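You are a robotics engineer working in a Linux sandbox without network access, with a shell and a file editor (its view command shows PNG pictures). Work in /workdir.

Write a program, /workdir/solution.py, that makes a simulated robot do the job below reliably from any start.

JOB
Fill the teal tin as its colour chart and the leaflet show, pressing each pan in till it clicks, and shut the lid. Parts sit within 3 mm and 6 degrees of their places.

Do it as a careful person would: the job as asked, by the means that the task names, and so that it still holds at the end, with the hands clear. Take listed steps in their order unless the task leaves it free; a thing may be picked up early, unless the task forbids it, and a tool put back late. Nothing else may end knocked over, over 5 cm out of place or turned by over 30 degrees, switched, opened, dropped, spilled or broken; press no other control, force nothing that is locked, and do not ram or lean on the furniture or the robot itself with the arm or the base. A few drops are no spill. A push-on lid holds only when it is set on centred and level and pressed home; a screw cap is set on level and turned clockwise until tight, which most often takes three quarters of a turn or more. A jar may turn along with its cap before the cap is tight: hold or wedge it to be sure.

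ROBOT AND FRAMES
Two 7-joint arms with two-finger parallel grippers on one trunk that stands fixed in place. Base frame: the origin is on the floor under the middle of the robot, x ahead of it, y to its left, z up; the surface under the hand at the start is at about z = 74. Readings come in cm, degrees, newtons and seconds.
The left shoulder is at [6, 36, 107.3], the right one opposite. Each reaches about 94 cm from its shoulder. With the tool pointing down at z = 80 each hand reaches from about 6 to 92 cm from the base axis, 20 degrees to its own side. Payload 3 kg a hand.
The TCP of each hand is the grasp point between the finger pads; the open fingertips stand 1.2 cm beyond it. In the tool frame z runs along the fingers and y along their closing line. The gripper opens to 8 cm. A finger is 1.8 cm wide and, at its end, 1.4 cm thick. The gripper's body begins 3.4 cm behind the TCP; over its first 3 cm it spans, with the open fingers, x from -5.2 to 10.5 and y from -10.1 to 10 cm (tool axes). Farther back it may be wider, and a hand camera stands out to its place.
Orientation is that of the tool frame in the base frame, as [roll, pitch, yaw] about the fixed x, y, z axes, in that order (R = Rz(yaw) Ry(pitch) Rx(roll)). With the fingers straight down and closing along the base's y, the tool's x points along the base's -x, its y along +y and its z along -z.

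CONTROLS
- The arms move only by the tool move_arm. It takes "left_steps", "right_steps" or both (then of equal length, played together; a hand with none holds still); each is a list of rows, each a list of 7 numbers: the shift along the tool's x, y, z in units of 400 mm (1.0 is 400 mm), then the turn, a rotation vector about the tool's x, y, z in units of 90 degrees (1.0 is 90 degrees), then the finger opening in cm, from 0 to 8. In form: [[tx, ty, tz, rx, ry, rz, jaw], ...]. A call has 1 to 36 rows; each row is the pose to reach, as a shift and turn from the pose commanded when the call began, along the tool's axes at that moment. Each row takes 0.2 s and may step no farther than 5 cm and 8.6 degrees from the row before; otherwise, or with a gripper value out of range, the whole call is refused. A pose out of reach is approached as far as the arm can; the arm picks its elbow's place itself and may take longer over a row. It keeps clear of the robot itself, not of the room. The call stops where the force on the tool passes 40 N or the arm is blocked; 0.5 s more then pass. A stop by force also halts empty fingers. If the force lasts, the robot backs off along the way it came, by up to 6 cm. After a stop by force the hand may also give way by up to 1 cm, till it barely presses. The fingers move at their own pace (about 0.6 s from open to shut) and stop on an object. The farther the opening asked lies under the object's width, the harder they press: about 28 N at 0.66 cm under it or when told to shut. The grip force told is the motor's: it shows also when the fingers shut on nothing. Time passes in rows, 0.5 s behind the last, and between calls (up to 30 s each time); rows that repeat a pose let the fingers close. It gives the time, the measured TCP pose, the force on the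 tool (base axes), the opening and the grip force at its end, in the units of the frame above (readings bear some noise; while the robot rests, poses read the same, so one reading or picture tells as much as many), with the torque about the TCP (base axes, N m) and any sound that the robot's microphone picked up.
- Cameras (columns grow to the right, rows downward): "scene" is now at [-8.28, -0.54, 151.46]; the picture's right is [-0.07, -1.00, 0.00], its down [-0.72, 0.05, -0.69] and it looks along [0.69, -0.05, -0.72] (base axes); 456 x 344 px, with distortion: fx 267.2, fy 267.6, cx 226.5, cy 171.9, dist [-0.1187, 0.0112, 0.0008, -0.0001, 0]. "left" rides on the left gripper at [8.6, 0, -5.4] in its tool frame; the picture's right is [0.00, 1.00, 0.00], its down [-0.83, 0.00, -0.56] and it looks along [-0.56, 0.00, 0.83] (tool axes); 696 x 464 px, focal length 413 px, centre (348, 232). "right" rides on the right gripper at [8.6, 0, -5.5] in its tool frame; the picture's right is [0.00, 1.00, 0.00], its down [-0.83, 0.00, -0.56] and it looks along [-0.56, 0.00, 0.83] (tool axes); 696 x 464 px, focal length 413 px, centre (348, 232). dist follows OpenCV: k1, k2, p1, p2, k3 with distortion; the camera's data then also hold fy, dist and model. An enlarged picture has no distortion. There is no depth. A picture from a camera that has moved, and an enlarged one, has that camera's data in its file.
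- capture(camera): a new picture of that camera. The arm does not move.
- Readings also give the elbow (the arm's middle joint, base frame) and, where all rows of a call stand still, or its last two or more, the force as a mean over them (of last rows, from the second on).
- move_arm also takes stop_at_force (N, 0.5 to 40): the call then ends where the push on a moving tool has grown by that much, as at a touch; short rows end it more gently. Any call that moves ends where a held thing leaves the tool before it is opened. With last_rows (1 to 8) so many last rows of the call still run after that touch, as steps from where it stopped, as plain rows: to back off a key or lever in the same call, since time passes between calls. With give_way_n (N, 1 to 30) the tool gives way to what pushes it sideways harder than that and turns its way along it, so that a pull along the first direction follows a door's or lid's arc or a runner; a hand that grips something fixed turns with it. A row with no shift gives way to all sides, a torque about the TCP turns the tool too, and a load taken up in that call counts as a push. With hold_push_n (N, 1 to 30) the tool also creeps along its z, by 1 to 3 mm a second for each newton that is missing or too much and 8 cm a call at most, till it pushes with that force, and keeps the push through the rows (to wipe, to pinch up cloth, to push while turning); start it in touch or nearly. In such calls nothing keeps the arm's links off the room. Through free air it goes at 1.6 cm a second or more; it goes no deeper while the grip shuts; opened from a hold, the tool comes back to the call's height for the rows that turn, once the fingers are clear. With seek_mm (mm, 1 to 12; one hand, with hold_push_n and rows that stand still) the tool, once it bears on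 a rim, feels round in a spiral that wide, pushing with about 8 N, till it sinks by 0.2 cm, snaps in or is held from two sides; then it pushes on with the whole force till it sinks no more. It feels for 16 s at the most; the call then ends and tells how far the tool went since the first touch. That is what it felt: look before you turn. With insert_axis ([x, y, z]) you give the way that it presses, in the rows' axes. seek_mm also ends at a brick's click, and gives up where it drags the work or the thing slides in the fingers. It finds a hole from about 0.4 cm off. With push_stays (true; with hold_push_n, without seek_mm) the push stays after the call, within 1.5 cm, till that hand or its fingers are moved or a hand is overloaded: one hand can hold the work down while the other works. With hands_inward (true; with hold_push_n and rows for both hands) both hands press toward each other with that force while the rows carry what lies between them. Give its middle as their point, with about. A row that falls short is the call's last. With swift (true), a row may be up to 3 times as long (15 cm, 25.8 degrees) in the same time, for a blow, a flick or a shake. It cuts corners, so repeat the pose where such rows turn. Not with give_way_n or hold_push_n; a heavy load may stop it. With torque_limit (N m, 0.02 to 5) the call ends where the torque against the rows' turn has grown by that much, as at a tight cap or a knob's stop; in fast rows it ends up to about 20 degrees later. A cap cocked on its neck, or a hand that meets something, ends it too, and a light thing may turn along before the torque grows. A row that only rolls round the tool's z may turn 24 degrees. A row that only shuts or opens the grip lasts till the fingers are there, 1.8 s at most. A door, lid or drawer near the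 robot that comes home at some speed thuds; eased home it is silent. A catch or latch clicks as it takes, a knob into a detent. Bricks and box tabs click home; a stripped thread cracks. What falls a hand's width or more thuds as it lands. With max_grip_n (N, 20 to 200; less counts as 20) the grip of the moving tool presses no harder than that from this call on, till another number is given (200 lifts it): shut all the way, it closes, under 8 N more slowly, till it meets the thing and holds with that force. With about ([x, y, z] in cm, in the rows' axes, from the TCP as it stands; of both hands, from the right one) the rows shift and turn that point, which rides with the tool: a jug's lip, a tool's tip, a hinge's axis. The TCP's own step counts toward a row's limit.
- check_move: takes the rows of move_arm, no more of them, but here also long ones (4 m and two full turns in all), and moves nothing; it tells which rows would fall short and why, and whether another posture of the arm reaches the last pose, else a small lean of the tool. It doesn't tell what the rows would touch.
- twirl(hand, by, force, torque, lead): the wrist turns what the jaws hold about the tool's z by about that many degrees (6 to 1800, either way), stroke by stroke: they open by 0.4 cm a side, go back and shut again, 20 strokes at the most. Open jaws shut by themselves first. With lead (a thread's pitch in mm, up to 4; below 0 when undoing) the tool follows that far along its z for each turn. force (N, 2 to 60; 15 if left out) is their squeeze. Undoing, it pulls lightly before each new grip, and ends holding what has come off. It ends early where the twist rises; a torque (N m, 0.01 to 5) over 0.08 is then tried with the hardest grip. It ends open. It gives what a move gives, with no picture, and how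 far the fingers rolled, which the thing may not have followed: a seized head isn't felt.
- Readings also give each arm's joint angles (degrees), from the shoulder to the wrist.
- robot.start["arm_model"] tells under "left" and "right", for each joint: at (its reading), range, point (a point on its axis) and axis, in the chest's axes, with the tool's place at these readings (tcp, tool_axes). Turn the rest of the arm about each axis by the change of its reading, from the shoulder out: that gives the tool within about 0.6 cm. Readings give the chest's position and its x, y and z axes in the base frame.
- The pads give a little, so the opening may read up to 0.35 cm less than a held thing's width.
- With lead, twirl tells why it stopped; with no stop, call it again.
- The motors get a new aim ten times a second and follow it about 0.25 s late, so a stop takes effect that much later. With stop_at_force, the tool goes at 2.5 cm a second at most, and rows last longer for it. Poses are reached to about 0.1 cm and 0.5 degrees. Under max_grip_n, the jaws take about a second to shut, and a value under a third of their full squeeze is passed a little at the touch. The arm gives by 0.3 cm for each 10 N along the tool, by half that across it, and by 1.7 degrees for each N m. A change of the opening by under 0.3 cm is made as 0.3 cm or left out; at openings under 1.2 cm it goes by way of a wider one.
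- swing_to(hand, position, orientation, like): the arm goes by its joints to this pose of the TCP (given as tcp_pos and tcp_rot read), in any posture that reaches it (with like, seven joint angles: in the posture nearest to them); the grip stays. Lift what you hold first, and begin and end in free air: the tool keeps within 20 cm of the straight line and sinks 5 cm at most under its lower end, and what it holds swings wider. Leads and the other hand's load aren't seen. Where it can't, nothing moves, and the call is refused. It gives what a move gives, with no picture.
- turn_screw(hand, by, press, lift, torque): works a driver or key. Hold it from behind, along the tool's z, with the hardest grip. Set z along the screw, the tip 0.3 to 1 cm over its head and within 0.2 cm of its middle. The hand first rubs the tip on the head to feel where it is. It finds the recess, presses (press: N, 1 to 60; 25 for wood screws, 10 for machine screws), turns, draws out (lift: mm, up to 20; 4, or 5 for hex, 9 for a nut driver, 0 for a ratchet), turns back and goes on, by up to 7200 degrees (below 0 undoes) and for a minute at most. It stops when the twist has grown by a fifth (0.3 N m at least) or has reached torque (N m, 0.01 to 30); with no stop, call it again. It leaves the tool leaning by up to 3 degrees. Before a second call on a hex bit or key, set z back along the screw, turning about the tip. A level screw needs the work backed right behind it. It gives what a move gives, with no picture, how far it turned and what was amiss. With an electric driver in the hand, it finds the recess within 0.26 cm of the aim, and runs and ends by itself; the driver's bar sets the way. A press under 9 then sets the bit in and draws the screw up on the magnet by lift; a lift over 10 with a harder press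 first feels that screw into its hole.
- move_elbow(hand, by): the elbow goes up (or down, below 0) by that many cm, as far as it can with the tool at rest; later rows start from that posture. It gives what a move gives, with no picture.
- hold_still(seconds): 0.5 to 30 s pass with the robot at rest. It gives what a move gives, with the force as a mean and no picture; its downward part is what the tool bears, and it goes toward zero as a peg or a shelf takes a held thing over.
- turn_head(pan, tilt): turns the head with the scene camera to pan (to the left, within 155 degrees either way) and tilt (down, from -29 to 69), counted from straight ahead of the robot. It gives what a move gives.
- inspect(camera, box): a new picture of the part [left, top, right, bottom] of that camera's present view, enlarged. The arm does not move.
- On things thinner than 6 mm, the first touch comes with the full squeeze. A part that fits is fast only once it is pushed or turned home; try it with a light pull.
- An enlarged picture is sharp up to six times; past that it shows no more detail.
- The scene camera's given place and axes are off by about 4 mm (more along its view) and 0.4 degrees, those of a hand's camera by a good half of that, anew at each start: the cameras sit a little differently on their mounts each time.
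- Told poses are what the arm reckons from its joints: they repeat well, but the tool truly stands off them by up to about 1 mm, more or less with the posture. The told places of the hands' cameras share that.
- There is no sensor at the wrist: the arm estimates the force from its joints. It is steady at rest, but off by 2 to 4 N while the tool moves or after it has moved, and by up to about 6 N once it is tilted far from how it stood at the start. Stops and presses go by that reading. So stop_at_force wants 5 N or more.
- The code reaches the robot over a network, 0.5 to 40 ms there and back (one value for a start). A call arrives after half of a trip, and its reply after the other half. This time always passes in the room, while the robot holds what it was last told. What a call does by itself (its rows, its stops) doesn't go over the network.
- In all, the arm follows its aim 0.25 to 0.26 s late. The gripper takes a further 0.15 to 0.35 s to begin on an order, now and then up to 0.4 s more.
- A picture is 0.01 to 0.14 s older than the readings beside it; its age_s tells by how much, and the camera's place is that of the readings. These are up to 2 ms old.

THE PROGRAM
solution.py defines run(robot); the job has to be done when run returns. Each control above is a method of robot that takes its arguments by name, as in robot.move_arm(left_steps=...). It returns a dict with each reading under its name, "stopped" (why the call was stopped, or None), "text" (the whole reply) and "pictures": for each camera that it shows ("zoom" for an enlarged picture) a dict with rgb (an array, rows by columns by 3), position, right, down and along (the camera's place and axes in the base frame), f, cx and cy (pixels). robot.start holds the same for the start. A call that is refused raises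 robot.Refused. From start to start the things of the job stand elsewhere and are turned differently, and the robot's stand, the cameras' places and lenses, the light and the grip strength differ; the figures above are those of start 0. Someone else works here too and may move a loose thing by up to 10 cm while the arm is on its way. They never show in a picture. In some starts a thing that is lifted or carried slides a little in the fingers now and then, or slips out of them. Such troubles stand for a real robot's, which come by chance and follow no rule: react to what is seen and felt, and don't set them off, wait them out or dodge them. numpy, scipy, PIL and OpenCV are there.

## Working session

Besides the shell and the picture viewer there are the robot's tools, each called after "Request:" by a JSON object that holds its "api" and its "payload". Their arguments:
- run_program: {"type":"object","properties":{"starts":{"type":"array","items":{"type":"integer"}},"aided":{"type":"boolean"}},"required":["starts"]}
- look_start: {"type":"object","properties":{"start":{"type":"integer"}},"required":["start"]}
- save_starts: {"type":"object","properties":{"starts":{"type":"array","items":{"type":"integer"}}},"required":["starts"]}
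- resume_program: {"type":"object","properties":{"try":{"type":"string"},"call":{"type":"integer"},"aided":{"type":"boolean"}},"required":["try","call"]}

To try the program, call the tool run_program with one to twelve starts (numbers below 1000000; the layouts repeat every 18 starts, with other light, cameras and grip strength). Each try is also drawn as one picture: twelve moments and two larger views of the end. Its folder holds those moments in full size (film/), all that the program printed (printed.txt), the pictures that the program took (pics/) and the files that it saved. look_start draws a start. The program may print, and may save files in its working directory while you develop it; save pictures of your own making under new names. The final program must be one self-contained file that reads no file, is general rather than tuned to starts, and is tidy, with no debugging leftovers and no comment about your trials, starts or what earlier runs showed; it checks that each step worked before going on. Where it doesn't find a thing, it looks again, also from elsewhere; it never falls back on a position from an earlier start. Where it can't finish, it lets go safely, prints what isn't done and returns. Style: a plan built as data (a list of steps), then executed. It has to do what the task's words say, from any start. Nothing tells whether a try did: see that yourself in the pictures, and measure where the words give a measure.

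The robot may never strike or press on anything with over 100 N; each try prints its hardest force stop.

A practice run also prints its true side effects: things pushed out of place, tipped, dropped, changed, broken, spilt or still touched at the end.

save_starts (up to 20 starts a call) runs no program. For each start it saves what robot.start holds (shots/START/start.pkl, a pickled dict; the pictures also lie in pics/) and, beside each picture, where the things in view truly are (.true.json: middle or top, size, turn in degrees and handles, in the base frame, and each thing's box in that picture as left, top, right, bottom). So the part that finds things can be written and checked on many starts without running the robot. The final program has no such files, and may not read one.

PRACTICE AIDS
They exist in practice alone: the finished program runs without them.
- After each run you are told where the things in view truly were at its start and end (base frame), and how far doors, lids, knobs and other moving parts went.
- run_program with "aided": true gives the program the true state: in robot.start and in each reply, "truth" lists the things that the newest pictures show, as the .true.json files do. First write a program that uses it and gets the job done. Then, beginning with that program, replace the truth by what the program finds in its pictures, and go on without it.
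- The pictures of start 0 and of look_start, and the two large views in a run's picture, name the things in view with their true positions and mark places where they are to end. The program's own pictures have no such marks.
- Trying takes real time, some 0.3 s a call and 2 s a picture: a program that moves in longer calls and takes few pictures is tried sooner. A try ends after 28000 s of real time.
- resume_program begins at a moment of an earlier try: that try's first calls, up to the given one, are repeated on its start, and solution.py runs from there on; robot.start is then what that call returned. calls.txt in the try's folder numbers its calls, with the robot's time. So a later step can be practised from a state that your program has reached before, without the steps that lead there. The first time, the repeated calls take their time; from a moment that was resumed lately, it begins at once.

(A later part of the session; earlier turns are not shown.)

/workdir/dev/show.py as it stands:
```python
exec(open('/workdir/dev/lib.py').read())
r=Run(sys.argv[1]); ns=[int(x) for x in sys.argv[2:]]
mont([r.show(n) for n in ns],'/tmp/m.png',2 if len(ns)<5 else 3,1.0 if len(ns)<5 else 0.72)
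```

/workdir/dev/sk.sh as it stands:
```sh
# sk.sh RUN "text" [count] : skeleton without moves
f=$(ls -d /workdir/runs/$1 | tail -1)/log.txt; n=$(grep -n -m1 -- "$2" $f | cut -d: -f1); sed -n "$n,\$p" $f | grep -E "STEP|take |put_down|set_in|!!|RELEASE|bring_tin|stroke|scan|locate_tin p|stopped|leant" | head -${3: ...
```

View /tmp/m87a.png

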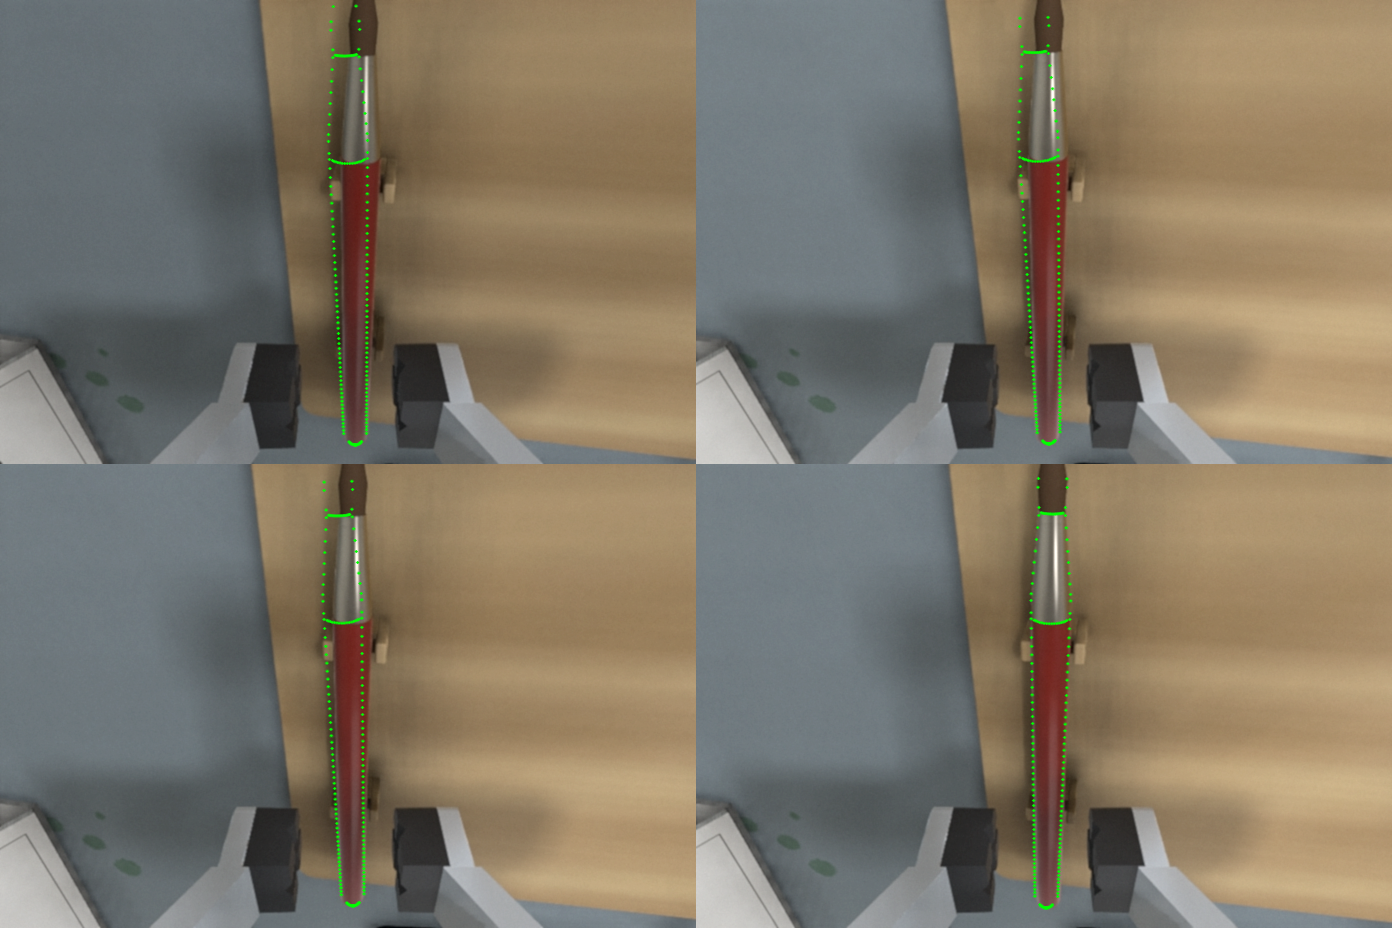

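```bash
cd /workdir; cat src/42_parts.py; sed -n '/^def fit_edges/,/^def /p' src/30_views.py; cat dev/lib.py
```

```text
def patches(view, ground, dark):
    """Four-sided or round regions of a part's size that are darker (or whiter) than all round them.

    Each is given as the way to its middle, its two half sides (as tangents) and whether it is round.
    """
    white = view.smooth(0.7).min(2)
    found = []
    for threshold in np.geomspace(white.max(), max(0.15 * white.max(), 1.0), 26)[1:]:
        _, labels, stats, middles = cv2.connectedComponentsWithStats(np.uint8((white < threshold) == dark), connectivity=4)
        for label in np.nonzero(stats[1:, 4] > 60)[0] + 1:
            left, top, width, height, area = stats[label]
            depth = ground.cast(view.eye, view.eye + view.rays(middles[label]))[0] - 1.5
            cut = min(left, top, *(view.size - (left + width, top + height))) < 2
            if cut or not 1.2 < area * (depth / view.f[0]) ** 2 < 20 or area < 0.3 * width * height:
                continue
            mask = np.uint8(labels[top:top + height, left:left + width] == label)
            border = cv2.findContours(mask, cv2.RETR_EXTERNAL, cv2.CHAIN_APPROX_NONE)[0][0]
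            hull = cv2.convexHull(border)
            if area > 0.92 * cv2.contourArea(hull):
                corners = hull[:, 0] + (left + 0.5, top + 0.5)
                found.append(patch_shape(view, corners + 0.5 * unit(corners - middles[label])))
    groups = []
    for patch in found:
        same = [g for g in groups if patch.like(g[-1])]
        same[0].append(patch) if same else groups.append([patch])
    return [group[len(group) // 2] for group in sorted(groups, key=len, reverse=True) if len(group) > 1]


class Patch(namedtuple("Patch", "sight sides round")):
    def like(self, other):
        size, other_size = (math.sqrt(abs(np.linalg.det(p.sides))) for p in (self, other))
        return np.linalg.norm(self.sight[:, 2] - other.sight[:, 2]) < 0.2 * size and abs(size / other_size - 1) < 0.12

    def poses(self, eye, half):
        """The poses of a face of this half size that would look so; its z points out of the face."""
        for quarter in range(2):
            shape = self.sides @ rot("z", 90 * quarter)[:2, :2] / half
            _, scales, axes = np.linalg.svd(shape)
            for lean in (-1, 1):
                face = np.vstack([shape / scales[0], lean * math.sqrt(1 - (scales[1] / scales[0]) ** 2) * axes[1]]).T
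                yield Pose(eye + self.sight[:, 2] / scales[0], self.sight @ np.column_stack([*face, np.cross(*face)]))
            if self.round:
                return


def patch_shape(view, hull):
    rays = view.rays(hull)
    ahead = rays.mean(0)
    for _ in range(2):
        sight = turn_onto(-UP, ahead) @ rot("x", 180)
        xy = rays @ sight
        xy = np.float32(100 * xy[:, :2] / xy[:, 2:])
        m = cv2.moments(xy)
        ahead = sight @ (m["m10"] / m["m00"], m["m01"] / m["m00"], 100)
    stretch = np.linalg.cholesky(np.array([[m["mu20"], m["mu11"]], [m["mu11"], m["mu02"]]]) / m["m00"])
    even = np.linalg.solve(stretch, xy.T).T
    radius = np.linalg.norm(even, axis=1)
    _, size, angle = cv2.minAreaRect(np.float32(even))
    is_round = radius.max() < 2.17
    sides = stretch @ rot("z", angle)[:2, :2] @ np.diag([1, -1]) * (2 if is_round else math.sqrt(3)) / 100
    return Patch(sight, sides, is_round)


def faces(kind, dark):
    """The faces of a kind of part that show paint (dark) or are white, with their half sizes."""
    x, y, z = kind.half
    if dark:
        return [(Pose((0, 0, z)), kind.half[:2] - kind.rim)] if kind.rim else []
    flat = [(Pose((0, 0, -z), rot("x", 180)), kind.half[:2])]
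    if kind.round:
        return flat
    spins = [Pose(R=rot("z", turn)) for turn in ((0, 180) if kind.rim else (0,))]
    return flat + [(face @ spin, half) for spin in spins for face, half in
                   ((Pose((x, 0, 0), rot("y", 90)), (z, y)), (Pose((0, y, 0), rot("x", -90)), (x, z)))]


def lowest(kind, pose):
    return pose(kind.hull)[:, 2].min()


def squared(pose, half=1.0):
    """The pose turned so that the face is level onto which a box of these proportions would topple."""
    axis = pose.R[:, (abs(pose.R[2]) / half).argmax()]
    return Pose(pose.p, turn_onto(axis * np.sign(axis[2]), UP) @ pose.R)


def top_up(kind, pose):
    """The eraser is alike on both faces: the upper one counts as its top."""
    return pose @ FLIP if kind is ERASER and pose.R[2, 2] < 0 else pose


def at_rest(kind, pose, floor):
    """How a part let go in this pose comes to lie on a floor of that height."""
    pose = top_up(kind, squared(pose, kind.half))
    return pose.shifted(UP * (floor - lowest(kind, pose)))


def fit_part(kind, pose, views, reaches=(0.3, 0.15, 0.05)):
    """Fits a part that lies about there: flat, unless the pictures speak for a slant."""
    free = fit_edges(kind, pose, views, reaches, (1.0, 1.0, 0.4, 20, 20, 20))
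    slant = free.pose.gap(squared(free.pose))[1]
    fit = free._replace(score=free.score - 0.03 - 0.1 * (slant > 35))
    if slant < 22:
        flat = fit_edges(kind, squared(free.pose), views, reaches, (1.0, 1.0, 0.4, 0.02, 0.02, 20))
        fit = max(fit, flat, key=lambda f: f.score)
    return fit._replace(pose=top_up(kind, fit.pose))


def fit_in_well(kind, seat, view):
    """Fits a part that lies in its seat, on the rim beside it, or tipped in with one side still on the rim."""
    starts = [seat.shifted(0.1 * UP)]
    for side in (rot("z", seat.yaw + turn)[:, 0] for turn in range(0, 360, 45)):
        starts += [seat.shifted(0.1 * UP + 0.3 * side), seat.shifted(0.5 * UP + 0.3 * side)]
        starts += [Pose(seat.p + 0.3 * UP + 0.1 * side, rot(np.cross(side, UP), 11) @ seat.R)] * (kind is not BRUSH)
    fits = []
    for start in starts:
        fits.append(fit_edges(kind, start, [view], (0.3, 0.12, 0.05), (0.3, 0.3, 0.3, 6, 6, 6)))
        if fits[0].score > 0.93:
            break
    return max(fits, key=lambda fit: fit.score)


def paint_colour(kind, pose, view):
    """The colour of a pan's top against the white of the rim beside it, or None where it does not show."""
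    top = kind.half[2] * UP
    if not kind.rim or angle_between(pose.R[:, 2], view.eye - pose(top)) > 68:
        return None
    paint, rim = (pose(kind.points - inset * kind.normals + top) for inset in (0.45, kind.rim / 2))
    seen = view.sees(paint) & view.sees(rim)
    if seen.mean() < 0.4:
        return None
    return np.median(view.colours(paint[seen], 0.5) / np.maximum(view.colours(rim[seen], 0.5), 1.0), 0)


def find_parts(view, ground, known, missing):
    """The parts that a picture shows on the boxes `ground`, but for those in the boxes `known`.

    White faces look much alike, so they are only taken for a kind that is missing.
    """
    parts = []
    for dark, kinds in ((True, KINDS), (False, missing)):
        for patch in patches(view, ground, dark):
            way = patch.sight[:, 2]
            spot = view.eye + way * ground.cast(view.eye, view.eye + way)[0]
            if Boxes.union([known, view.hidden, *(part.boxes() for part in parts)]).grown(0.1).hide(view.eye, spot)[0]:
                continue
            floor = ground.top(spot + way * 0.8 / way[2] + 3 * UP)[0]
            tries = []
            for kind in (kind for kind in kinds if kind.round == patch.round):
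                for face, half in faces(kind, dark):
                    for pose in (face_pose @ face.inv() for face_pose in patch.poses(view.eye, np.array(half))):
                        slide = (floor - lowest(kind, pose)) / way[2]
                        if abs(slide) < 1.5 + 0.1 * np.linalg.norm(spot - view.eye):
                            fit = fit_part(kind, pose.shifted(slide * way), [view])
                            if view.frames(fit.pose(kind.hull), -8).all() and fit.seen > 60:
                                tries.append((fit.score, Part(kind, fit.pose)))
            score, best = max(tries, key=lambda pair: pair[0], default=(0, None))
            if score > 0.7:
                parts.append(best)
    return parts


def fit_edges(thing, pose, views, reaches, slack=FREE, tight=0.025):
    """Moves a thing till its edges lie on those of the pictures.

    thing.edges(pose, view) gives its edges in its own frame; a round thing is not turned about its z.
    `reaches` are the ever narrower search widths; `slack` tells how far it may plausibly lie off `pose`
    (shift and turn, base axes).
    The score is the share of its edges that were met within `tight`.
    """
    prior, stiffness = pose, np.diag(1 / np.array(slack) ** 2)
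    traces, normal_matrix = [], stiffness
    for reach in reaches:
        traces = [t for t in (Trace(v, thing.edges(pose, v), pose, reach) for v in views) if len(t.edges)]
        if not traces:
            return Fit(pose, 0.0, 0, np.array(slack))
        for width in (0.6 * reach, 0.4 * reach, 0.25 * reach, 0.2 * reach):
            normal_matrix = stiffness.copy()
            normal_matrix[3:, 3:] += 1e4 * thing.round * np.outer(pose.R[:, 2], pose.R[:, 2])
            pull = stiffness @ np.r_[prior.p - pose.p, rotvec(prior.R @ pose.R.T)]
            for trace in traces:
                off, weight = trace.misfit(pose, width)
                slopes = trace.slopes(pose)
                weight = weight / max(width * trace.scale, 1.0) ** 2
                normal_matrix += slopes.T @ (slopes * weight[:, None])
                pull += slopes.T @ (off * weight)
            step = np.linalg.solve(normal_matrix, pull)
            pose = Pose(pose.p + step[:3], from_rotvec(step[3:]) @ pose.R)
    met = np.concatenate([t.misfit(pose, max(2 * tight, 2.0 / t.scale))[1] for t in traces])
    return Fit(pose, float(np.minimum(1.5 * met, 1).mean()), len(met), np.sqrt(np.diag(np.linalg.inv(normal_matrix))))


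import glob,pickle,json,sys,time
for _f in sorted(glob.glob('/workdir/src/*.py')): exec(compile(open(_f).read(),_f,'exec'))
sys.path.insert(0,'/workdir/dev')
from mont import mont
np.set_printoptions(precision=3,suppress=True,linewidth=170)
def loadpic(path):
    d=json.load(open(path[:-4]+'.json')); d['rgb']=cv2.imread(path)[...,::-1].copy(); return d
def draw(view,pts,img=None,col=(0,255,0),gain=1.4):
    if img is None: img=np.clip(view.rgb[...,::-1]*gain,0,255).astype(np.uint8).copy()
    for u,v in view.project(pts).reshape(-1,2):
        if 0<=u<img.shape[1] and 0<=v<img.shape[0]: cv2.circle(img,(int(u*16-8),int(v*16-8)),14,col,-1,cv2.LINE_AA,4)
    return img
def unpack(d):
    v=View(dict(position=d['p'],right=d['R'][:,0],down=d['R'][:,1],along=d['R'][:,2],f=d['f'][0],fy=d['f'][1],cx=d['centre'][0],cy=d['centre'][1],rgb=d['rgb']))
    v.hidden=Boxes(*d['hid']); return v
def truthpose(t): return level(*t['centre'],t['yaw'])
def dataset():
    out={}
    for d in sorted(glob.glob('/workdir/runs/009_*')+glob.glob('/workdir/runs/010_*')+glob.glob('/workdir/runs/011_*')):
        s=int(d.split('start')[1]); o=pickle.load(open(d+'/out.pkl','rb'))
        for c in ('scene','left','right'):
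            for t in json.load(open(f'/workdir/shots/{s%18}/pics/000_{c}.true.json'))['things']: o['truth'].setdefault(t['name'],t)
        o['scene']=[unpack(v) for v in o['scene']]; o['views']=[(a,b,k,[unpack(v) for v in vs]) for a,b,k,vs in o['views']]
        out[s%18]=o
    return dict(sorted(out.items()))
def stitch(vs):
    t=vs[1:]; c=t[0].centre; W,H=int(696+196*696/380),int(464+170*696/380)
    img=np.zeros((H,W,3),np.uint8)
    for v in t:
        d=c-v.centre; M=np.float32([[1,0,d[0]],[0,1,d[1]]])
        w=cv2.warpAffine(v.rgb,M,(W,H),flags=cv2.INTER_CUBIC,borderMode=cv2.BORDER_REPLICATE); m=cv2.warpAffine(np.ones(v.rgb.shape[:2],np.uint8),M,(W,H),flags=cv2.INTER_NEAREST)
        img[m>0]=w[m>0]
    return unpack(dict(p=t[0].camera.p,R=t[0].camera.R,f=t[0].f,centre=c,rgb=img,hid=(t[0].hidden.c,t[0].hidden.R,t[0].hidden.h)))
def crop(v,point,r=60,k=3):
    u,w=np.clip(v.project(point),r,v.size-r).astype(int)
    return View(dict(position=v.eye,right=v.camera.R[:,0],down=v.camera.R[:,1],along=v.camera.R[:,2],f=v.f[0]*k,cx=(v.centre[0]-u+r)*k,cy=(v.centre[1]-w+r)*k,rgb=cv2.resize(v.rgb[w-r:w+r,u-r:u+r],None,fx=k,fy=k,interpolation=cv2.INTER_CUBIC)))
def plan_view(b,extra=(),k=7,centre=None,size=(62,90)):
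    c=np.mean([x.p for x in b.boards],0) if centre is None else centre
    img=np.full((int(size[0]*k),int(size[1]*k),3),255,np.uint8)
    px=lambda P:np.column_stack([(c[1]+size[1]/2-P[:,1])*k,(c[0]+size[0]*0.55-P[:,0])*k]).astype(np.int32)
    def boxes(B,col):
        for cc,R,h in zip(B.c,B.R,B.h):
            P=cc+(np.array(list(itertools.product((-1,1),repeat=3)))*h)@R.T; cv2.polylines(img,[cv2.convexHull(px(P))],True,col,1,cv2.LINE_AA)
    boxes(b.board_boxes(),(0,140,200)); boxes(b.fixtures(),(150,150,150)); boxes(b.tin.boxes(),(130,130,0)); boxes(b.loose(),(0,0,0))
    for p in b.parts: cv2.putText(img,getattr(p,'name','').replace('large ','')[:4]+(' %d'%p.pose.tilt if p.pose.tilt>3 else ''),tuple(map(int,px(p.pose.p[None])[0]+(-12,-12))),0,0.4,(0,0,200))
    for a in b.arms: cv2.circle(img,tuple(map(int,px(a.shoulder[None])[0])),int(79.4*k),(0,200,0),1)
    cv2.polylines(img,[px(b.edge(np.array([(0,-60,0),(0,60,0.)])))],False,(0,0,0),1)
    for B in extra: boxes(B,(255,0,255))
    return img
KIND={k.name:k for k in (*KINDS,BRUSH)}
class Run:
    def __init__(s,pat):
        s.d=sorted(glob.glob('/workdir/runs/'+pat))[-1]; s.g=pickle.load(open(s.d+'/dbg.pkl','rb')); s.fits=s.g['views']
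        s.files=dict(zip([int(l.split()[0]) for l in open(s.d+'/calls.txt') if 'inspect' in l],sorted(glob.glob(s.d+'/pics/*_zoom.png'),key=lambda f:int(f.split('/')[-1].split('_')[0]))))
    def view(s,n,hidden=None):
        v=View(loadpic(s.files[n])); p,R,tp,tR,o,side=s.g['cams'][n]; v.camera=Pose(p,R); v.tool=Pose(tp,tR); v.opening=o; v.side=side; v.n=n
        v.hidden=Boxes(*hidden) if hidden else fingers(o).grown(0.08).at(v.tool); return v
    def case(s,f):
        who,c,ns,hs,name,p0,p1,filled=f
        thing=KIND.get(name) or Tin()
        if name=='tin':
            for w,x in zip(thing.wells,filled): w.filled=x
        return thing,[s.view(n,h) for n,h in zip(ns,hs)],Pose(*p0),Pose(*p1)
    def at(s,n,who=None): return [s.case(f) for f in s.fits if f[2][-1]==n and who in (None,f[0])]
    def show(s,n,who=None,gain=1.3):
        img=None
        for (t,vs,p0,p1) in s.at(n,who):
            v=vs[-1]; P=t.edges(p1,v).at(p1).points; img=draw(v,P[v.sees(P)],img,(0,255,0) if not isinstance(t,Tin) else (0,0,255),gain)
        return img if img is not None else draw(s.view(n),np.zeros((0,3)),gain=gain)
    def bench(s,key,L=None):
        o=s.g['states'][key]; L=int(s.d.split('start')[1])%18
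        class R_: pass
        r=R_(); r.start=pickle.load(open(f'/workdir/shots/{L}/start.pkl','rb')); arms=[Arm(r,x) for x in ('left','right')]
        for a,(p,op,jaw) in zip(arms,o['arms']): a.pose,a.opening,a.jaw=Pose(*p),op,jaw
        b=Bench(arms,o['table']); b.boards=[Pose(*x) for x in o['boards']]; b.edge=Pose(*o['edge']); b.walls=BEYOND_TABLE.at(b.edge); b.leaflet=o['leaflet'] and Pose(*o['leaflet']); b.tin.pose=Pose(*o['tin']); b.tin.angle=o['angle']; b.rests=Boxes(*o['rests'])
        b.parts=[Part(KIND[k],Pose(*p)) for k,p,c in o['parts']]
        for q,(k,p,c) in zip(b.parts,o['parts']): q.colour=c
        for w,(c,f) in zip(b.tin.wells,o['wells']): w.colour,w.filled=c,f
        return b
```

```bash
cd /workdir; cat runs/039_start95/printed.txt; n=$(grep -n -m1 "no hand gets" runs/039_start95/log.txt | cut -d: -f1); sed -n "$((n-25)),$((n+25))p" runs/039_start95/log.txt | sed -E 's/^ *[0-9]+ //; s/  +/ /g; s/\[ /[/g; s/; the commanded.*//; s/Fit\(\(/(/; s/ t [0-9.]+ j \[[^]]*\] e \[[^]]*\]//' | cut -c1-200
```

```text
bring the tin within reach: the fingers have met the tin's wall
set in the front row, pan 1: no hand gets at the part for the front row, pan 1
set in the front row, pan 3: the pan is not where it was
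The tin is filled and shut.
calls 697 real 547 s
c331 lies_in p331 ([70.67 -11.59 75.27] y4.1 t0.2) s0.98 n164) d [0.02 -0.04 0.07] 0.2
c331 = ([4.31 3.46 0.47] y-0.1 t0.2)
c331 #### STEP press in the back row, pan 6
c331 fill back row, pan 6
c332 . r 4 [70.64 -11.51 78.79] [-180. -0.2 -86. ] F [0. -1. -1.] o 0.0
c333 . r 3 [70.64 -11.51 78.8 ] [-180. -0.2 -86. ] F [0. -1. -1.] o 0.0
c333 push_home right [70.66 -11.55 76.05] 1.0 30
c334 . r 3 [70.63 -11.55 77.53] [-180. -0.2 -86. ] F [0. -0. 0.] o 0.0
c335 . r 9 [70.7 -11.51 77.14] [-179.9 -0.1 -86. ] F [-6. -1. 19.] o 0.0 heard: snap
c336 . r 7 [70.67 -11.57 79.53] [-180. -0.2 -86. ] F [-2. 1. 0.] o 0.0
c336 = True
c336 #### STEP set in the front row, pan 1
c336 fill front row, pan 1
c336 examine pan([71.32 4.16 75.16] y-8.1 t20.2)[0.16 0.59 0.64]
c337 . r 17 [60.9 -15.31 107.26] [179.8 -0.1 -144.7] F [-0. 1. -1.] o 0.0
c338 . r 3 [58.44 -16.19 107.41] [-179.9 -0.1 -159.2] F [1. 0. 0.] o 0.0
c339 . r swing_to [37.95 -40.05 107.25] [179.7 0. -179.7] F [0. 0. 1.] o 0.0
c340 . l 17 [71.43 4.88 103.49] [179.9 -14.3 94.3] F [0. 0. 0.] o 8.0
c341 . l 5 [71.24 4.67 88.36] [-179.7 -14.3 93.7] F [1. 0. 1.] o 8.0
c343 . l 17 [72.06 6.91 88.41] [-172.4 -3.9 173.7] F [1. -1. 0.] o 8.0
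c344 . l 17 [72.18 6.97 88.06] [-179.8 -29.2 -105.9] F [-1. -1. -0.] o 8.0
c345 examine p345 ([71.29 4.22 75.11] y-7.7 t19.8) s0.80 n404) d [-0.03 0.06 -0.06] 0.8
c345 = False
c345 bring_tin_near pan([71.29 4.22 75.11] y-7.7 t19.8)[0.16 0.59 0.64]
c345 = False
c345 !! fill no hand gets at the part for the front row, pan 1
c345 recover
c345 fill front row, pan 1
c345 take pan([75.87 5.21 75.34] y47.8 t0.0)[0.47 0.3 0.23] G(left ([0.63 0.2 1.56] y18.0 t23.0) 5.1)
c346 . l 17 [74.84 7. 88.09] [-155.6 7.2 144.1] F [0. -2. -1.] o 5.1
c347 . l move_elbow [74.85 7.01 88.09] [-155.6 7.2 144.2] F [1. -1. -1.] o 5.1
c348 . l 15 [76.72 7.08 80.08] [179.9 22.9 65.5] F [1. -1. -1.] o 5.1
c349 . l move_elbow [76.71 7.07 80.11] [179.9 22.9 65.5] F [0. -1. -2.] o 5.1
c349 check left pan([75.87 5.21 75.34] y47.8 t0.0)[0.47 0.3 0.23]
c350 check p350 ([75.89 5.23 75.39] y47.7 t0.0) s1.00 n202) d [0.02 0.01 0.05] 0.1
c350 = True
c351 . l 2 [76.43 6.48 78.64] [179.9 22.8 65.5] F [0. -1. -1.] o 5.1
c352 . l 7 [76.17 5.74 76.93] [179.9 22.8 65.5] F [1. 0. -1.] o 5.1
c353 . l 3 [76.17 5.75 76.95] [179.9 22.8 65.5] F [1. -0. -1.] o 3.29
c354 . l 5 [76.16 5.79 79.47] [179.9 22.8 65.5] F [0. -1. -2.] o 3.29
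c355 weigh_up p355 ([76.04 5.46 78.02] y65.9 t1.4) s0.33 n141) d [0.12 0.22 0.11] 1.5
c355 weigh_up p355 ([75.66 4.72 77.99] y66.4 t1.1) s0.96 n130) d [-0.26 -0.52 0.08] 1.5
c355 put_down
c356 . l 17 [68.51 16.99 79.45] [177.8 20.1 152.9] F [0. -1. -1.] o 3.29
c357 . l 3 [67.69 18.29 79.44] [178.5 23.5 163.6] F [0. -1. -2.] o 3.29
c358 weigh_up p358 ([68.86 17.98 77.97] y165.1 t0.4) s0.96 n130) d [0.01 -0. -0.01] 0.0
c359 . l 11 [67.7 18.31 76.98] [178.5 23.5 163.6] F [-0. -0. -0.] o 3.29
c359 RELEASE front row, pan 1 [13.87 36.6 -0.09] yaw -19.1 tilt 0.3 held [-0.52 -0.02 1.84]
c360 . l 3 [67.7 18.3 76.98] [178.4 23.5 163.6] F [-0. -0. -0.] o 4.39
c361 . l 5 [67.64 18.26 80.52] [178.4 23.5 163.5] F [-2. 2. -2.] o 4.39
c361 find_again left pan([68.87 18. 75.4 ] y165.0 t0.0)[0.45 0.29 0.21]
```

```bash
cd /workdir; sh dev/sk.sh 039_start95 'STEP set in the front row, pan 1' 22 200; python dev/show.py 039_start95 342 345 350 355; cp /tmp/m.png /tmp/m95a.png; cat src/60_bench.py
```

```text
c336 #### STEP set in the front row, pan 1
c345 bring_tin_near pan([71.29 4.22 75.11] y-7.7 t19.8)[0.16 0.59 0.64]
c345 !! fill no hand gets at the part for the front row, pan 1
c345 take pan([75.87 5.21 75.34] y47.8 t0.0)[0.47 0.3 0.23] G(left ([0.63 0.2 1.56] y18.0 t23.0) 5.1)
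c355 put_down
c359 RELEASE front row, pan 1 [13.87 36.6 -0.09] yaw -19.1 tilt 0.3 held [-0.52 -0.02 1.84]
c362 take pan([71.29 4.22 75.11] y-7.7 t19.8)[0.16 0.59 0.64] G(left ([-0.27 1.14 1.22] y84.7 t43.8) 3.9)
c371 put_down front row, pan 1
c374 RELEASE front row, pan 1 [19.04 26.44 0.43] yaw 3.1 tilt 14.5 held [-0.35 -0.06 1.69]
c377 take pan([74.81 8.08 75.39] y6.1 t0.0)[0.16 0.59 0.64] G(left ([0. 0. 1.2] y90.0 t0.0) 3.5)
c384 set_in front row, pan 1 ([57.72 -19.43 76.53] y94.1 t0.3)
c393 RELEASE front row, pan 1 [-0.01 -0. -0.11] yaw -0.1 tilt 0.4 held [-0.1 -0.03 1.16]
c397 #### STEP press in the front row, pan 1
c403 #### STEP set in the front row, pan 2
c403 take pan([66.26 8.72 75.35] y-77.2 t0.0)[0.29 0.58 0.22] G(left ([0. -0. 0.8] y180.0 t0.0) 4.7)
c410 put_down front row, pan 2
c414 RELEASE front row, pan 2 [16.58 30.17 -0.15] yaw -52.9 tilt 0.2 held [-0.14 0.04 0.85]
c417 take pan([74.74 12.09 75.42] y-49.2 t0.0)[0.29 0.57 0.22] G(left ([0. 0. 1.2] y90.0 t0.0) 3.5)
c425 set_in front row, pan 2 ([60.38 -19.14 77.22] y93.6 t0.5)
c437 RELEASE front row, pan 2 [0.05 0.01 0.38] yaw -0.1 tilt 0.0 held [-0.03 -0.04 1.24]
c441 #### STEP press in the front row, pan 2
c447 #### STEP set in the front row, pan 3
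# ---------------------------------------------------------------- what is known, and what can be done with it

HOVER = 3.5
CARRY = 2.5
SCATTER = 0.3
Grasp = namedtuple("Grasp", "arm hold jaw")
SQUARE = [(0, 0)]
ASKEW = list(itertools.product((0, -18, 18), (0, -10, 10)))[1:]
FAR_ASKEW = list(itertools.product((0, -18, 18, -33, 33), (0, -12, 12, -24, 24)))[1:]


@contextmanager
def supposing(thing, pose):
    """For planning: as if the thing were at that pose."""
    before, thing.pose = thing.pose, pose
    try:
        yield
    finally:
        thing.pose = before


def upright_rank(kind, R):
    """How a part let go in this attitude comes to lie: 0 as it should, 1 on a side, 2 upside down, 3 in doubt."""
    if kind is BRUSH:
        return 0
    lean = abs(R[2]) / kind.half
    lean = (np.linalg.norm(lean[:2]), lean[2]) if kind.round else lean
    second, first = np.argsort(lean)[-2:]
    if lean[first] < 1.25 * lean[second]:
        return 3
    return 1 if first < len(lean) - 1 else 2 * int(R[2, 2] < 0 and kind is not ERASER)


def steadied(part):
    """The turn about a round part's axis that makes its y level."""
    return turned(rot("z", heading(UP @ part.pose.R) if part.kind.round and part.pose.tilt > 3 else 0))


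def fine_holds(part):
    """Tool poses on a part, in its frame, with which it can go straight into the tin."""
    kind = part.kind
    if kind is BRUSH:
        holds = [turned(rot("z", roll)) @ kind.grip.along((slide, 0, 0)) @ turned(rot("z", flip))
                 for roll in (0, -7, 7, -14, 14, -20, 20) for slide in (0, -1.2, 1.2, -3.5, 3.5, -6) for flip in (0, 180)]
    else:
        holds = [turned(rot("z", spin)) @ kind.grip.shifted(higher * UP)
                 for higher in (0, 0.25, 0.45, 0.6) for spin in range(0, 360, 15 if kind.round else 180)]
    return steadied(part) @ Pose.stack(holds)


def bite(kind, holds):
    """For each hold of a stack: how far the pad that meets less of the part reaches down its side."""
    x, y, z = np.moveaxis((kind.hull - holds.p[:, None]) @ holds.R, -1, 0)
    depths, outer = np.where(abs(x) < 0.9, TIP - z, -1.0), 0.6 * y.max(1, keepdims=True)
    return np.min([np.where(side * y > outer, depths, -1.0).max(1) for side in (-1, 1)], 0)


def deep_holds(part, skews, any_way=False):
    """Tool poses on a part, in its frame, that take it firmly at some slant; askew, it turns as the fingers shut.

    The fingers close across its width or length, so that it can be turned upright; `any_way` adds its height.
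    """
    axes, holds = (part.pose @ steadied(part)).R, []
    lines = [rot("z", spin)[:, 0] for spin in range(0, 360, 30 if part.kind.round else 90)] + [UP, -UP] * any_way
    for across in np.array(lines) @ axes.T if part.kind is not BRUSH else ():
        down = unit(across[2] * across - UP)
        for yaw, roll in skews if abs(across[2]) < 0.55 else ():
            R = rot("z", yaw) @ np.column_stack([np.cross(across, down), across, down]) @ rot("x", roll)
            holds += [Pose(part.pose.p, R @ rot("y", -pitch)).along((0, 0, -back))
                      for pitch in (0, 12, 23, -12, -24, -34, -43)
                      for back in (0.8, 1.15, 1.35 + 0.015 * abs(pitch), *[1.65] * any_way)]
    holds = part.pose.inv() @ Pose.stack(holds)
    return holds[bite(part.kind, holds) > 0.45]


def width_in(kind, hold):
    """How wide a part is between the fingers."""
    return np.ptp(hold.R[..., 1] @ kind.hull.T, axis=-1)


def clamped(kind, held, opening):
    """How a part comes to sit once the fingers have shut on it: centred, and flat unless the opening speaks against."""
    line = held.R[1]
    if kind.round and abs(line[2]) < 0.7:
        flat = held.R @ (line * (1, 1, 0))
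    else:
        flat = held.R[:, abs(line).argmax()] * np.sign(line[abs(line).argmax()])
    ways = [Pose(held.p * (1, 0, 1), R) for R in (turn_onto(flat, np.array([0.0, 1.0, 0.0])) @ held.R, held.R)]
    return ways[int(opening > width_in(kind, ways[0].inv()))]


def aligned(kind, held, attitude, pose):
    """The tool pose nearest to an attitude that puts the part `held` (in the tool's frame) at a pose."""
    fix = turn_onto(attitude @ held.R[:, 2], pose.R[:, 2])
    if not kind.round:
        fix = rot("z", wrap(pose.yaw - heading(fix @ attitude @ held.R[:, 0]), 180)) @ fix
    return Pose(pose.p - fix @ attitude @ held.p, fix @ attitude)


def landings(kind, held, limit):
    """Tool poses that set a held part down on the origin so that it lies better than rank `limit`, the best first.

    Where any rank will do, the part may also drop the last bit, if the hand would touch down before it.
    """
    flat = turn_onto(DOWN @ held.R[:, 2], UP if kind is not BRUSH else DOWN @ held.R[:, 2] * (1, 1, 0)) @ DOWN
    found, floor = [], Boxes.spans((-40, 40, -40, 40, -20, 0))
    hand = PALM.grown(0.5) + fingers(width_in(kind, held.inv()) + 1.0)
    for R in [flat] + [tool(0, pitch) for pitch in range(-47, 26, 6)] * (kind is not BRUSH):
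        lying, rank = turned(R @ held.R), upright_rank(kind, R @ held.R)
        if rank < limit:
            pose = lying.shifted(UP * (0.12 - lowest(kind, lying))) @ held.inv()
            drop = max(0.0, 0.1 - hand.at(pose).clearance(floor))
            if slant(pose) < 50 and (limit > 3 or not drop):
                found.append((100 * rank + 300 * drop + lying.gap(squared(lying, kind.half))[1], pose.shifted(drop * UP)))
    return sorted(found, key=lambda landing: landing[0])[:3]


class Bench:
    """The table and the things on it, as last seen."""

    def __init__(self, arms, table):
        self.arms, self.table = arms, table
        self.boards, self.parts = [], []
        self.edge = self.leaflet = None
        self.rests = self.walls = Boxes()
        self.tin = Tin()

    # --- room

    def board_boxes(self):
        board = Boxes.spans((-BOARD_HALF[0], BOARD_HALF[0], -BOARD_HALF[1], BOARD_HALF[1], -BOARD_HEIGHT, 0))
        return Boxes.union([board.at(Pose((*b.p[:2], self.table + BOARD_HEIGHT), b.R)) for b in self.boards])

    def ground(self):
        return Boxes.spans((10, 200, -150, 150, self.table - 4, self.table)) + self.board_boxes()

    def fixtures(self):
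        """The leaflet and the brush's rests."""
        if not self.leaflet:
            return self.rests
        half, height = LEAFLET_SIZE[0] / 2, LEAFLET_SIZE[1]
        sheet = Boxes.spans((0, 6, -half, half, 0, height)).at(turned(LEAFLET_LEAN))
        return self.rests + (sheet + Boxes.spans((0, 25, -half, half, 0, 2))).grown(1.5).at(self.leaflet)

    def loose(self, *but):
        return Boxes.union([part.boxes() for part in self.parts if part not in but])

    def things(self, *but):
        """All that stands on the table; before the tin is found, the room that it may take."""
        tin = self.tin.boxes() if self.tin.pose else Boxes.spans((30, 120, -80, 80, self.table, self.table + 17))
        return (Boxes() if self.tin in but else tin) + self.fixtures() + self.loose(*but)

    def obstacles(self, *but):
        return self.ground() + self.walls + self.things(*but)

    # --- looking

    def viewpoint(self, targets, distance, arms, turn=0.0, facing=None):
        """The arm and pose from which the targets are best seen, looking `turn` degrees off the arm's own way."""
        point, obstacles, options = targets.mean(0), self.obstacles(), []
        screens = self.tin.lid_boxes(self.tin.pose) if self.tin.pose else Boxes()
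        for arm, off, tilt in itertools.product(arms, range(-180, 180, 20), (5, 20, 32, 44)):
            R = tool(heading(point - arm.shoulder) + off, tilt - LENS_SLANT)
            eye = point - distance * R @ LENS.R[:, 2]
            pose = Pose(eye - R @ LENS.p, R)
            if arm.reaches(pose, 1.0):
                cost = abs(wrap(off - turn)) + abs(tilt - 22) + 300 * screens.hide(eye, targets).mean()
                cost += 1.5 * np.linalg.norm(point - arm.shoulder) + 10 * arm.parked
                cost += 0 if facing is None else 4 * max(0, angle_between(facing, eye - point) - 45)
                options.append((cost, arm, pose))
        for _, arm, pose in sorted(options, key=lambda option: option[0]):
            if arm.room(Pose.stack([pose, pose.along((0, 0, 2))]), WIDE, obstacles, -1).min() > 0.9:
                return arm, pose
        raise Trouble("no hand can look there")

    # --- taking and setting down

    def grasps(self, part, holds, arms, *ignoring, margin=0.0):
        """Those of the holds that these arms can take, each with its cost, the best first."""
        obstacles, found = self.obstacles(part, *ignoring), []
        holds = holds[slant(part.pose @ holds) < 50]
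        for arm, play in itertools.product(arms, (1.3, 0.7)):
            keep, gap = np.arange(len(holds.p)), np.ones(len(holds.p))
            poses, jaws = part.pose @ holds, width_in(part.kind, holds) + play
            for back, up in ((0, 0), (1.7, 0), (HOVER, 0), (0, CARRY)):
                way = poses[keep].along((0, 0, -back)).shifted(up * UP)
                gap[keep] = np.minimum(gap[keep], arm.room(way, jaws[keep], obstacles, 0.5 + 2 * margin))
                keep = keep[(gap[keep] > 0.12 + margin) & (jaws[keep] < WIDE)]
            keep = keep[arm.headroom(poses[keep].along((0, 0, -8)), obstacles) > 0.6]
            cost = 0.1 * slant(poses) + 0.03 * np.maximum(0, abs(arm.posture(poses)[1]) - 90) - 4 * np.minimum(gap, 0.7)
            cost += 7 * np.linalg.norm(holds.p, axis=1) - play + 0.05 * np.linalg.norm(part.pose.p - arm.pose.p)
            cost += 2.5 * sum((holds.R * hold.R).sum((1, 2)) > 2.97 for hold in part.tried)
            found += [(cost[i], Grasp(arm, holds[i], jaws[i])) for i in keep]
        return sorted(found, key=lambda option: option[0])

    def entry(self, arm, well, held, spare=0.5, near=None):
        """The lowest tool pose, turned about as `near` is, at which the arm can let a part go into its well; or None."""
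        tin, kind, options = self.tin, well.kind, []
        for yaw in range(-180, 180, 15 if kind is ROUND else 180 if kind is PAN else 90):
            attitude = tool(tin.pose.yaw + 90 + yaw)
            pose = aligned(kind, held, attitude, tin.pose @ well.seat)
            upright = np.trace(pose.R.T @ attitude) > (2.6 if kind is BRUSH else 2.9)
            if upright and arm.reaches(pose, spare) and (not near or pose.gap(near)[1] < 12):
                options.append((abs(yaw) + 0.5 * abs(arm.posture(pose)[1]), pose))
        jaw, lifts = width_in(kind, held.inv()) + 0.3, np.arange(*well.let_go, 0.02)
        for _, pose in sorted(options, key=lambda option: option[0]):
            poses = Pose.stack([pose.shifted(lift * UP) for lift in (*lifts, 3.0)])
            around = tin.lid_boxes(tin.pose) + self.fixtures() + self.ground()
            clear = np.nonzero(fingers(jaw).clearances(poses, tin.base_boxes(tin.pose), 0.2)[:-1] > 0.11)[0]
            if len(clear) and arm.room(poses[[clear[0], -1]], jaw + 0.3, around, spare).min() > 0.1:
                return poses[clear[0]]
        return None

    def nearest_first(self, arms):
        return sorted(arms, key=lambda arm: np.linalg.norm(arm.pose.p - self.tin.pose.p))

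    def setters(self, well, spare=0.5):
        """The arms that can fill a well."""
        holds = fine_holds(Part(well.kind, well.seat))
        holds = [holds[i] for i in range(2 if well.kind is BRUSH else 1)]
        return self.nearest_first(arm for arm in self.arms if any(self.entry(arm, well, h.inv(), spare) for h in holds))

    def fine_grasp(self, part, well, margin=0.0):
        """The best way to take an upright part, such that it can go straight into the well if one is given; or None."""
        grasps = self.grasps(part, fine_holds(part), self.setters(well) if well else self.arms, margin=margin)
        return next((g for _, g in grasps if not well or self.entry(g.arm, well, g.hold.inv())), None)

    def spots(self, part, shun):
        """Free, flat places on the table and the boards, away from the part `shun`; those on the way to the tin first."""
        reach = np.linalg.norm(part.kind.half) + 0.6
        grid = self.edge(np.array([(x, y, 0) for x in np.arange(6.0, 36, 2) for y in np.arange(-44.0, 45, 2)]))
        grid[:, 2] = self.table + 3
        ground = self.ground()
        levels = np.array([ground.top(grid + reach * rot("z", a)[:, 0]) for a in range(0, 360, 45)])
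        grid[:, 2] = levels[0]
        free = self.things(part).distance(grid + 0.8 * UP)
        way = np.linalg.norm(grid - part.pose.p, axis=1) + 0.7 * np.linalg.norm(grid - self.tin.pose.p, axis=1)
        fit = (np.ptp(levels, axis=0) < 0.1) & (free > reach + 2.0)
        if shun:
            fit &= np.linalg.norm(grid - shun.pose.p, axis=1) > 14
        return grid[fit][np.argsort((way - 3 * np.minimum(free, 7))[fit])]

    def landing(self, arm, part, held, limit, well=None, shun=None):
        """A tool pose at which the arm sets a part down, lying better than rank `limit`, or None.

        Up to a limit of 2, a part that ends upright must be fit to be taken from there into the well.
        """
        kind, obstacles, spots = part.kind, self.obstacles(part), self.spots(part, shun)
        jaw, yaws = width_in(kind, held.inv()) + 1.0, (0, -30, 30, -60, 60, -90, 90, -125, 125)
        for (badness, local), spot in itertools.product(landings(kind, held, limit), spots[:300:2]):
            poses = Pose.stack([level(*spot, heading(spot - arm.shoulder) + yaw) for yaw in yaws]) @ local
            room = np.min([arm.room(poses.shifted(z * UP), jaw, obstacles) for z in (0, HOVER, 9, 15)], 0)
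            for pose in (poses[i] for i in np.nonzero(room > 0.08)[0]):
                with supposing(part, at_rest(kind, pose @ held, spot[2] + SCATTER)):
                    if badness >= 100 or limit > 2 or self.fine_grasp(part, well, SCATTER):
                        return pose
        return None

    def next_grasp(self, part, well=None, shun=None):
        """How to take a part: so that it can go into the well, else to set it down better or away from `shun`."""
        rank = min(upright_rank(part.kind, part.pose.R), 2)
        fine = rank == 0 and well and self.fine_grasp(part, well)
        if fine:
            return fine
        for skews in (SQUARE, ASKEW):
            holds = fine_holds(part) if part.kind is BRUSH else deep_holds(part, skews)
            options = ((cost + 0.3 * badness, grasp) for cost, grasp in self.grasps(part, holds, self.arms)
                       for badness, _ in landings(part.kind, grasp.hold.inv(), max(rank, 1))[:1])
            for _, grasp in sorted(itertools.islice(options, 120), key=lambda option: option[0])[:6]:
                if self.landing(grasp.arm, part, grasp.hold.inv(), max(rank, 1), well, shun):
                    return grasp
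        return None

    def any_grasp(self, part):
        """Some hold on a part that lies awkwardly, to carry it to a free place however it may lie there; or None."""
        for skews in (SQUARE, ASKEW, FAR_ASKEW):
            for _, grasp in self.grasps(part, deep_holds(part, skews, any_way=True), self.arms)[:12]:
                if self.landing(grasp.arm, part, grasp.hold.inv(), 4):
                    return grasp
        return None

    def can_take(self, part, *ignoring):
        """Whether any hand gets round the part."""
        def holds():
            yield fine_holds(part)
            yield from (deep_holds(part, skews) for skews in (SQUARE, ASKEW))

        return any(self.grasps(part, these, self.arms, *ignoring) for these in holds())

    def blocker(self, part):
        """A neighbour that keeps the hands from a part, or None."""
        if self.can_take(part):
            return None
        near = sorted((p for p in self.parts if p is not part and p.pose.gap(part.pose)[0] < 14),
                      key=lambda p: p.pose.gap(part.pose)[0])
        for others in (*itertools.combinations(near, 1), *itertools.combinations(near[:5], 2), near):
            if self.can_take(part, *others):
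                for other in others:
                    if self.can_take(other):
                        return other
        return None

    def push(self, part, shift):
        """An arm and the pose from which its shut fingers push a part along by that shift, or None."""
        ahead, obstacles = unit(shift), self.obstacles(part)
        behind = part.pose.p - ahead * (abs(part.kind.hull @ part.pose.R.T @ ahead).max() + 2.3)
        floors = [floor for floor in (self.table, self.table + BOARD_HEIGHT) if floor < part.pose.p[2] + 0.2]
        yaws = sorted(range(0, 360, 30), key=lambda yaw: (yaw % 90 > 0, abs(yaw % 180 - 90)))
        for floor, yaw, pitch, arm in itertools.product(floors, yaws, (0, 20, -25, -40), self.arms):
            tip = (*behind[:2], floor + 0.35 + 0.92 * abs(math.sin(math.radians(pitch))))
            pose = Pose(tip, tool(heading(ahead) + yaw, pitch)).along((0, 0, -TIP))
            way = Pose.stack([pose.shifted(share * shift + up * UP) for share in np.linspace(0, 1, 7) for up in (0, HOVER)])
            if min(arm.room(way, 0.0, obstacles).min(), arm.room(way[:1], 0.0, part.boxes())[0]) > 0.15:
                return arm, pose
        return None

    def sweep(self, part):
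        """For a part that no hand gets round: an arm, a pose and a shift that push it to where one does; or None."""
        kind, start, ground, things = part.kind, part.pose, self.ground(), self.things(part)
        square = heading(start.R[:, abs(start.R[2]).argmin()])
        for length, turn in itertools.product((4, 8), (0, 90, 180, 270, 45, 135, 225, 315)):
            shift = length * rot("z", square + turn)[:, 0]
            way = Pose.stack([start.shifted(share * shift) for share in np.linspace(0, 1, 9)])
            off_ground, off_things = (kind.box.clearances(way, boxes) for boxes in (ground, things))
            floors = ground.top(way[-1](1.3 * kind.hull) + 3 * UP)
            if off_ground.min() > off_ground[0] - 0.05 and off_things.min() > min(1.0, off_things[0] - 0.05):
                push = np.ptp(floors) < 0.1 and self.edge.inv()(way[-1].p)[0] > 6 and self.push(part, shift)
                with supposing(part, at_rest(kind, way[-1], floors[0])):
                    if push and self.can_take(part):
                        return *push, shift
        return None

    # --- the lid and the tin

    def lid_push(self, leans=(0, 8, 15, 22, 28), spare=0.5):
        """An arm and the poses along which its shut fingers push the lid nearly home from behind, or None."""
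        tin, obstacles = self.tin, self.ground() + self.fixtures() + self.loose()
        angles, back = np.linspace(tin.angle, Tin.AJAR, 31), tin.pose.R[:, 1]
        lids = Pose.stack([tin.lid(tin.pose, angle) for angle in angles])
        over = np.clip((95 - angles) / 25, 0, 1)[:, None]
        for most, x, arm, flip in itertools.product(leans, (0, 4, -4, 8, -8), self.nearest_first(self.arms), (90, -90)):
            points = lids((x, -Tin.HALF[1], Tin.LID_DEPTH) + over * (0, 1.6, 0)) + 0.95 * back + (1.4 * over - 0.2) * UP
            axis = np.cross(points[0] - arm.shoulder, UP)
            path = [Pose(point, rot(axis, most * np.clip((angle - 40) / 70, 0, 1)) @ tool(tin.pose.yaw + flip))
                    for point, angle in zip(points, angles)]
            behind = path[0].shifted(1.8 * back - 0.3 * UP)
            path = [behind.shifted(4 * UP), behind, *path]
            poses = Pose.stack(path)
            if arm.reaches(poses, spare).all() and arm.room(poses, 0.0, obstacles, spare).min() > 0.5:
                if all(arm.headroom(poses[[i + 1]], tin.lid_boxes(tin.pose, angles[i]))[0] > 0.4 for i in range(0, 31, 3)):
                    return arm, path
        return None

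    def workable(self, spare, parts):
        """Whether the wells, the lid and these parts are within the hands' reach."""
        if not all(self.setters(well, spare) for well in self.tin.wells if not well.filled):
            return False
        return bool(self.lid_push((22,), spare)) and all(self.can_take(part, *self.parts) for part in parts)

    def tin_shift(self, parts):
        """The least shift that makes the tin workable: a grasp on its wall and the pose to drag it to; or None."""
        tin, start, (x, y) = self.tin, self.tin.pose, Tin.HALF - Tin.WALL / 2
        places = [(-x, 0, 90), (x, 0, 90), (0, -y, 0), (-6, -y, 0), (6, -y, 0)]
        holds = [Pose((u, v, TIP + 0.1), tool(yaw + flip)) for u, v, yaw in places for flip in (0, 180)]
        others = self.loose() + self.fixtures() + self.board_boxes()
        grasps = [Grasp(arm, hold, 1.3) for hold, arm in itertools.product(holds, self.arms)
                  if arm.room(start @ Pose.stack([hold, hold.shifted(HOVER * UP)]), 1.4,
                              others + tin.lid_boxes(start)).min() > 0.2]
        body = tin.boxes().at(start.inv())
        least = min(0.5, tin.boxes().clearance(others) - 0.05)
        shifts = itertools.product(np.arange(-6, 22, 1.5), np.arange(-6, 7, 2.0), range(-28, 29, 7))
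        for back, aside, turn in sorted(shifts, key=lambda s: math.hypot(s[0], s[1], 0.25 * s[2])):
            goal = Pose(start.p + self.edge.R @ (-back, aside, 0), rot("z", turn) @ start.R)
            way = Pose.stack([start.toward(goal, share) for share in np.linspace(0, 1, 7)])
            if self.edge.inv()(goal(rectangle(0, 0, x, y)))[:, 0].min() < 3 or body.clearances(way, others).min() < least:
                continue
            with supposing(tin, goal):
                for grasp in grasps if self.workable(1.2, parts) else ():
                    if grasp.arm.room(way @ grasp.hold, 1.4, others).min() > 0.2:
                        return grasp, goal
        return None
```

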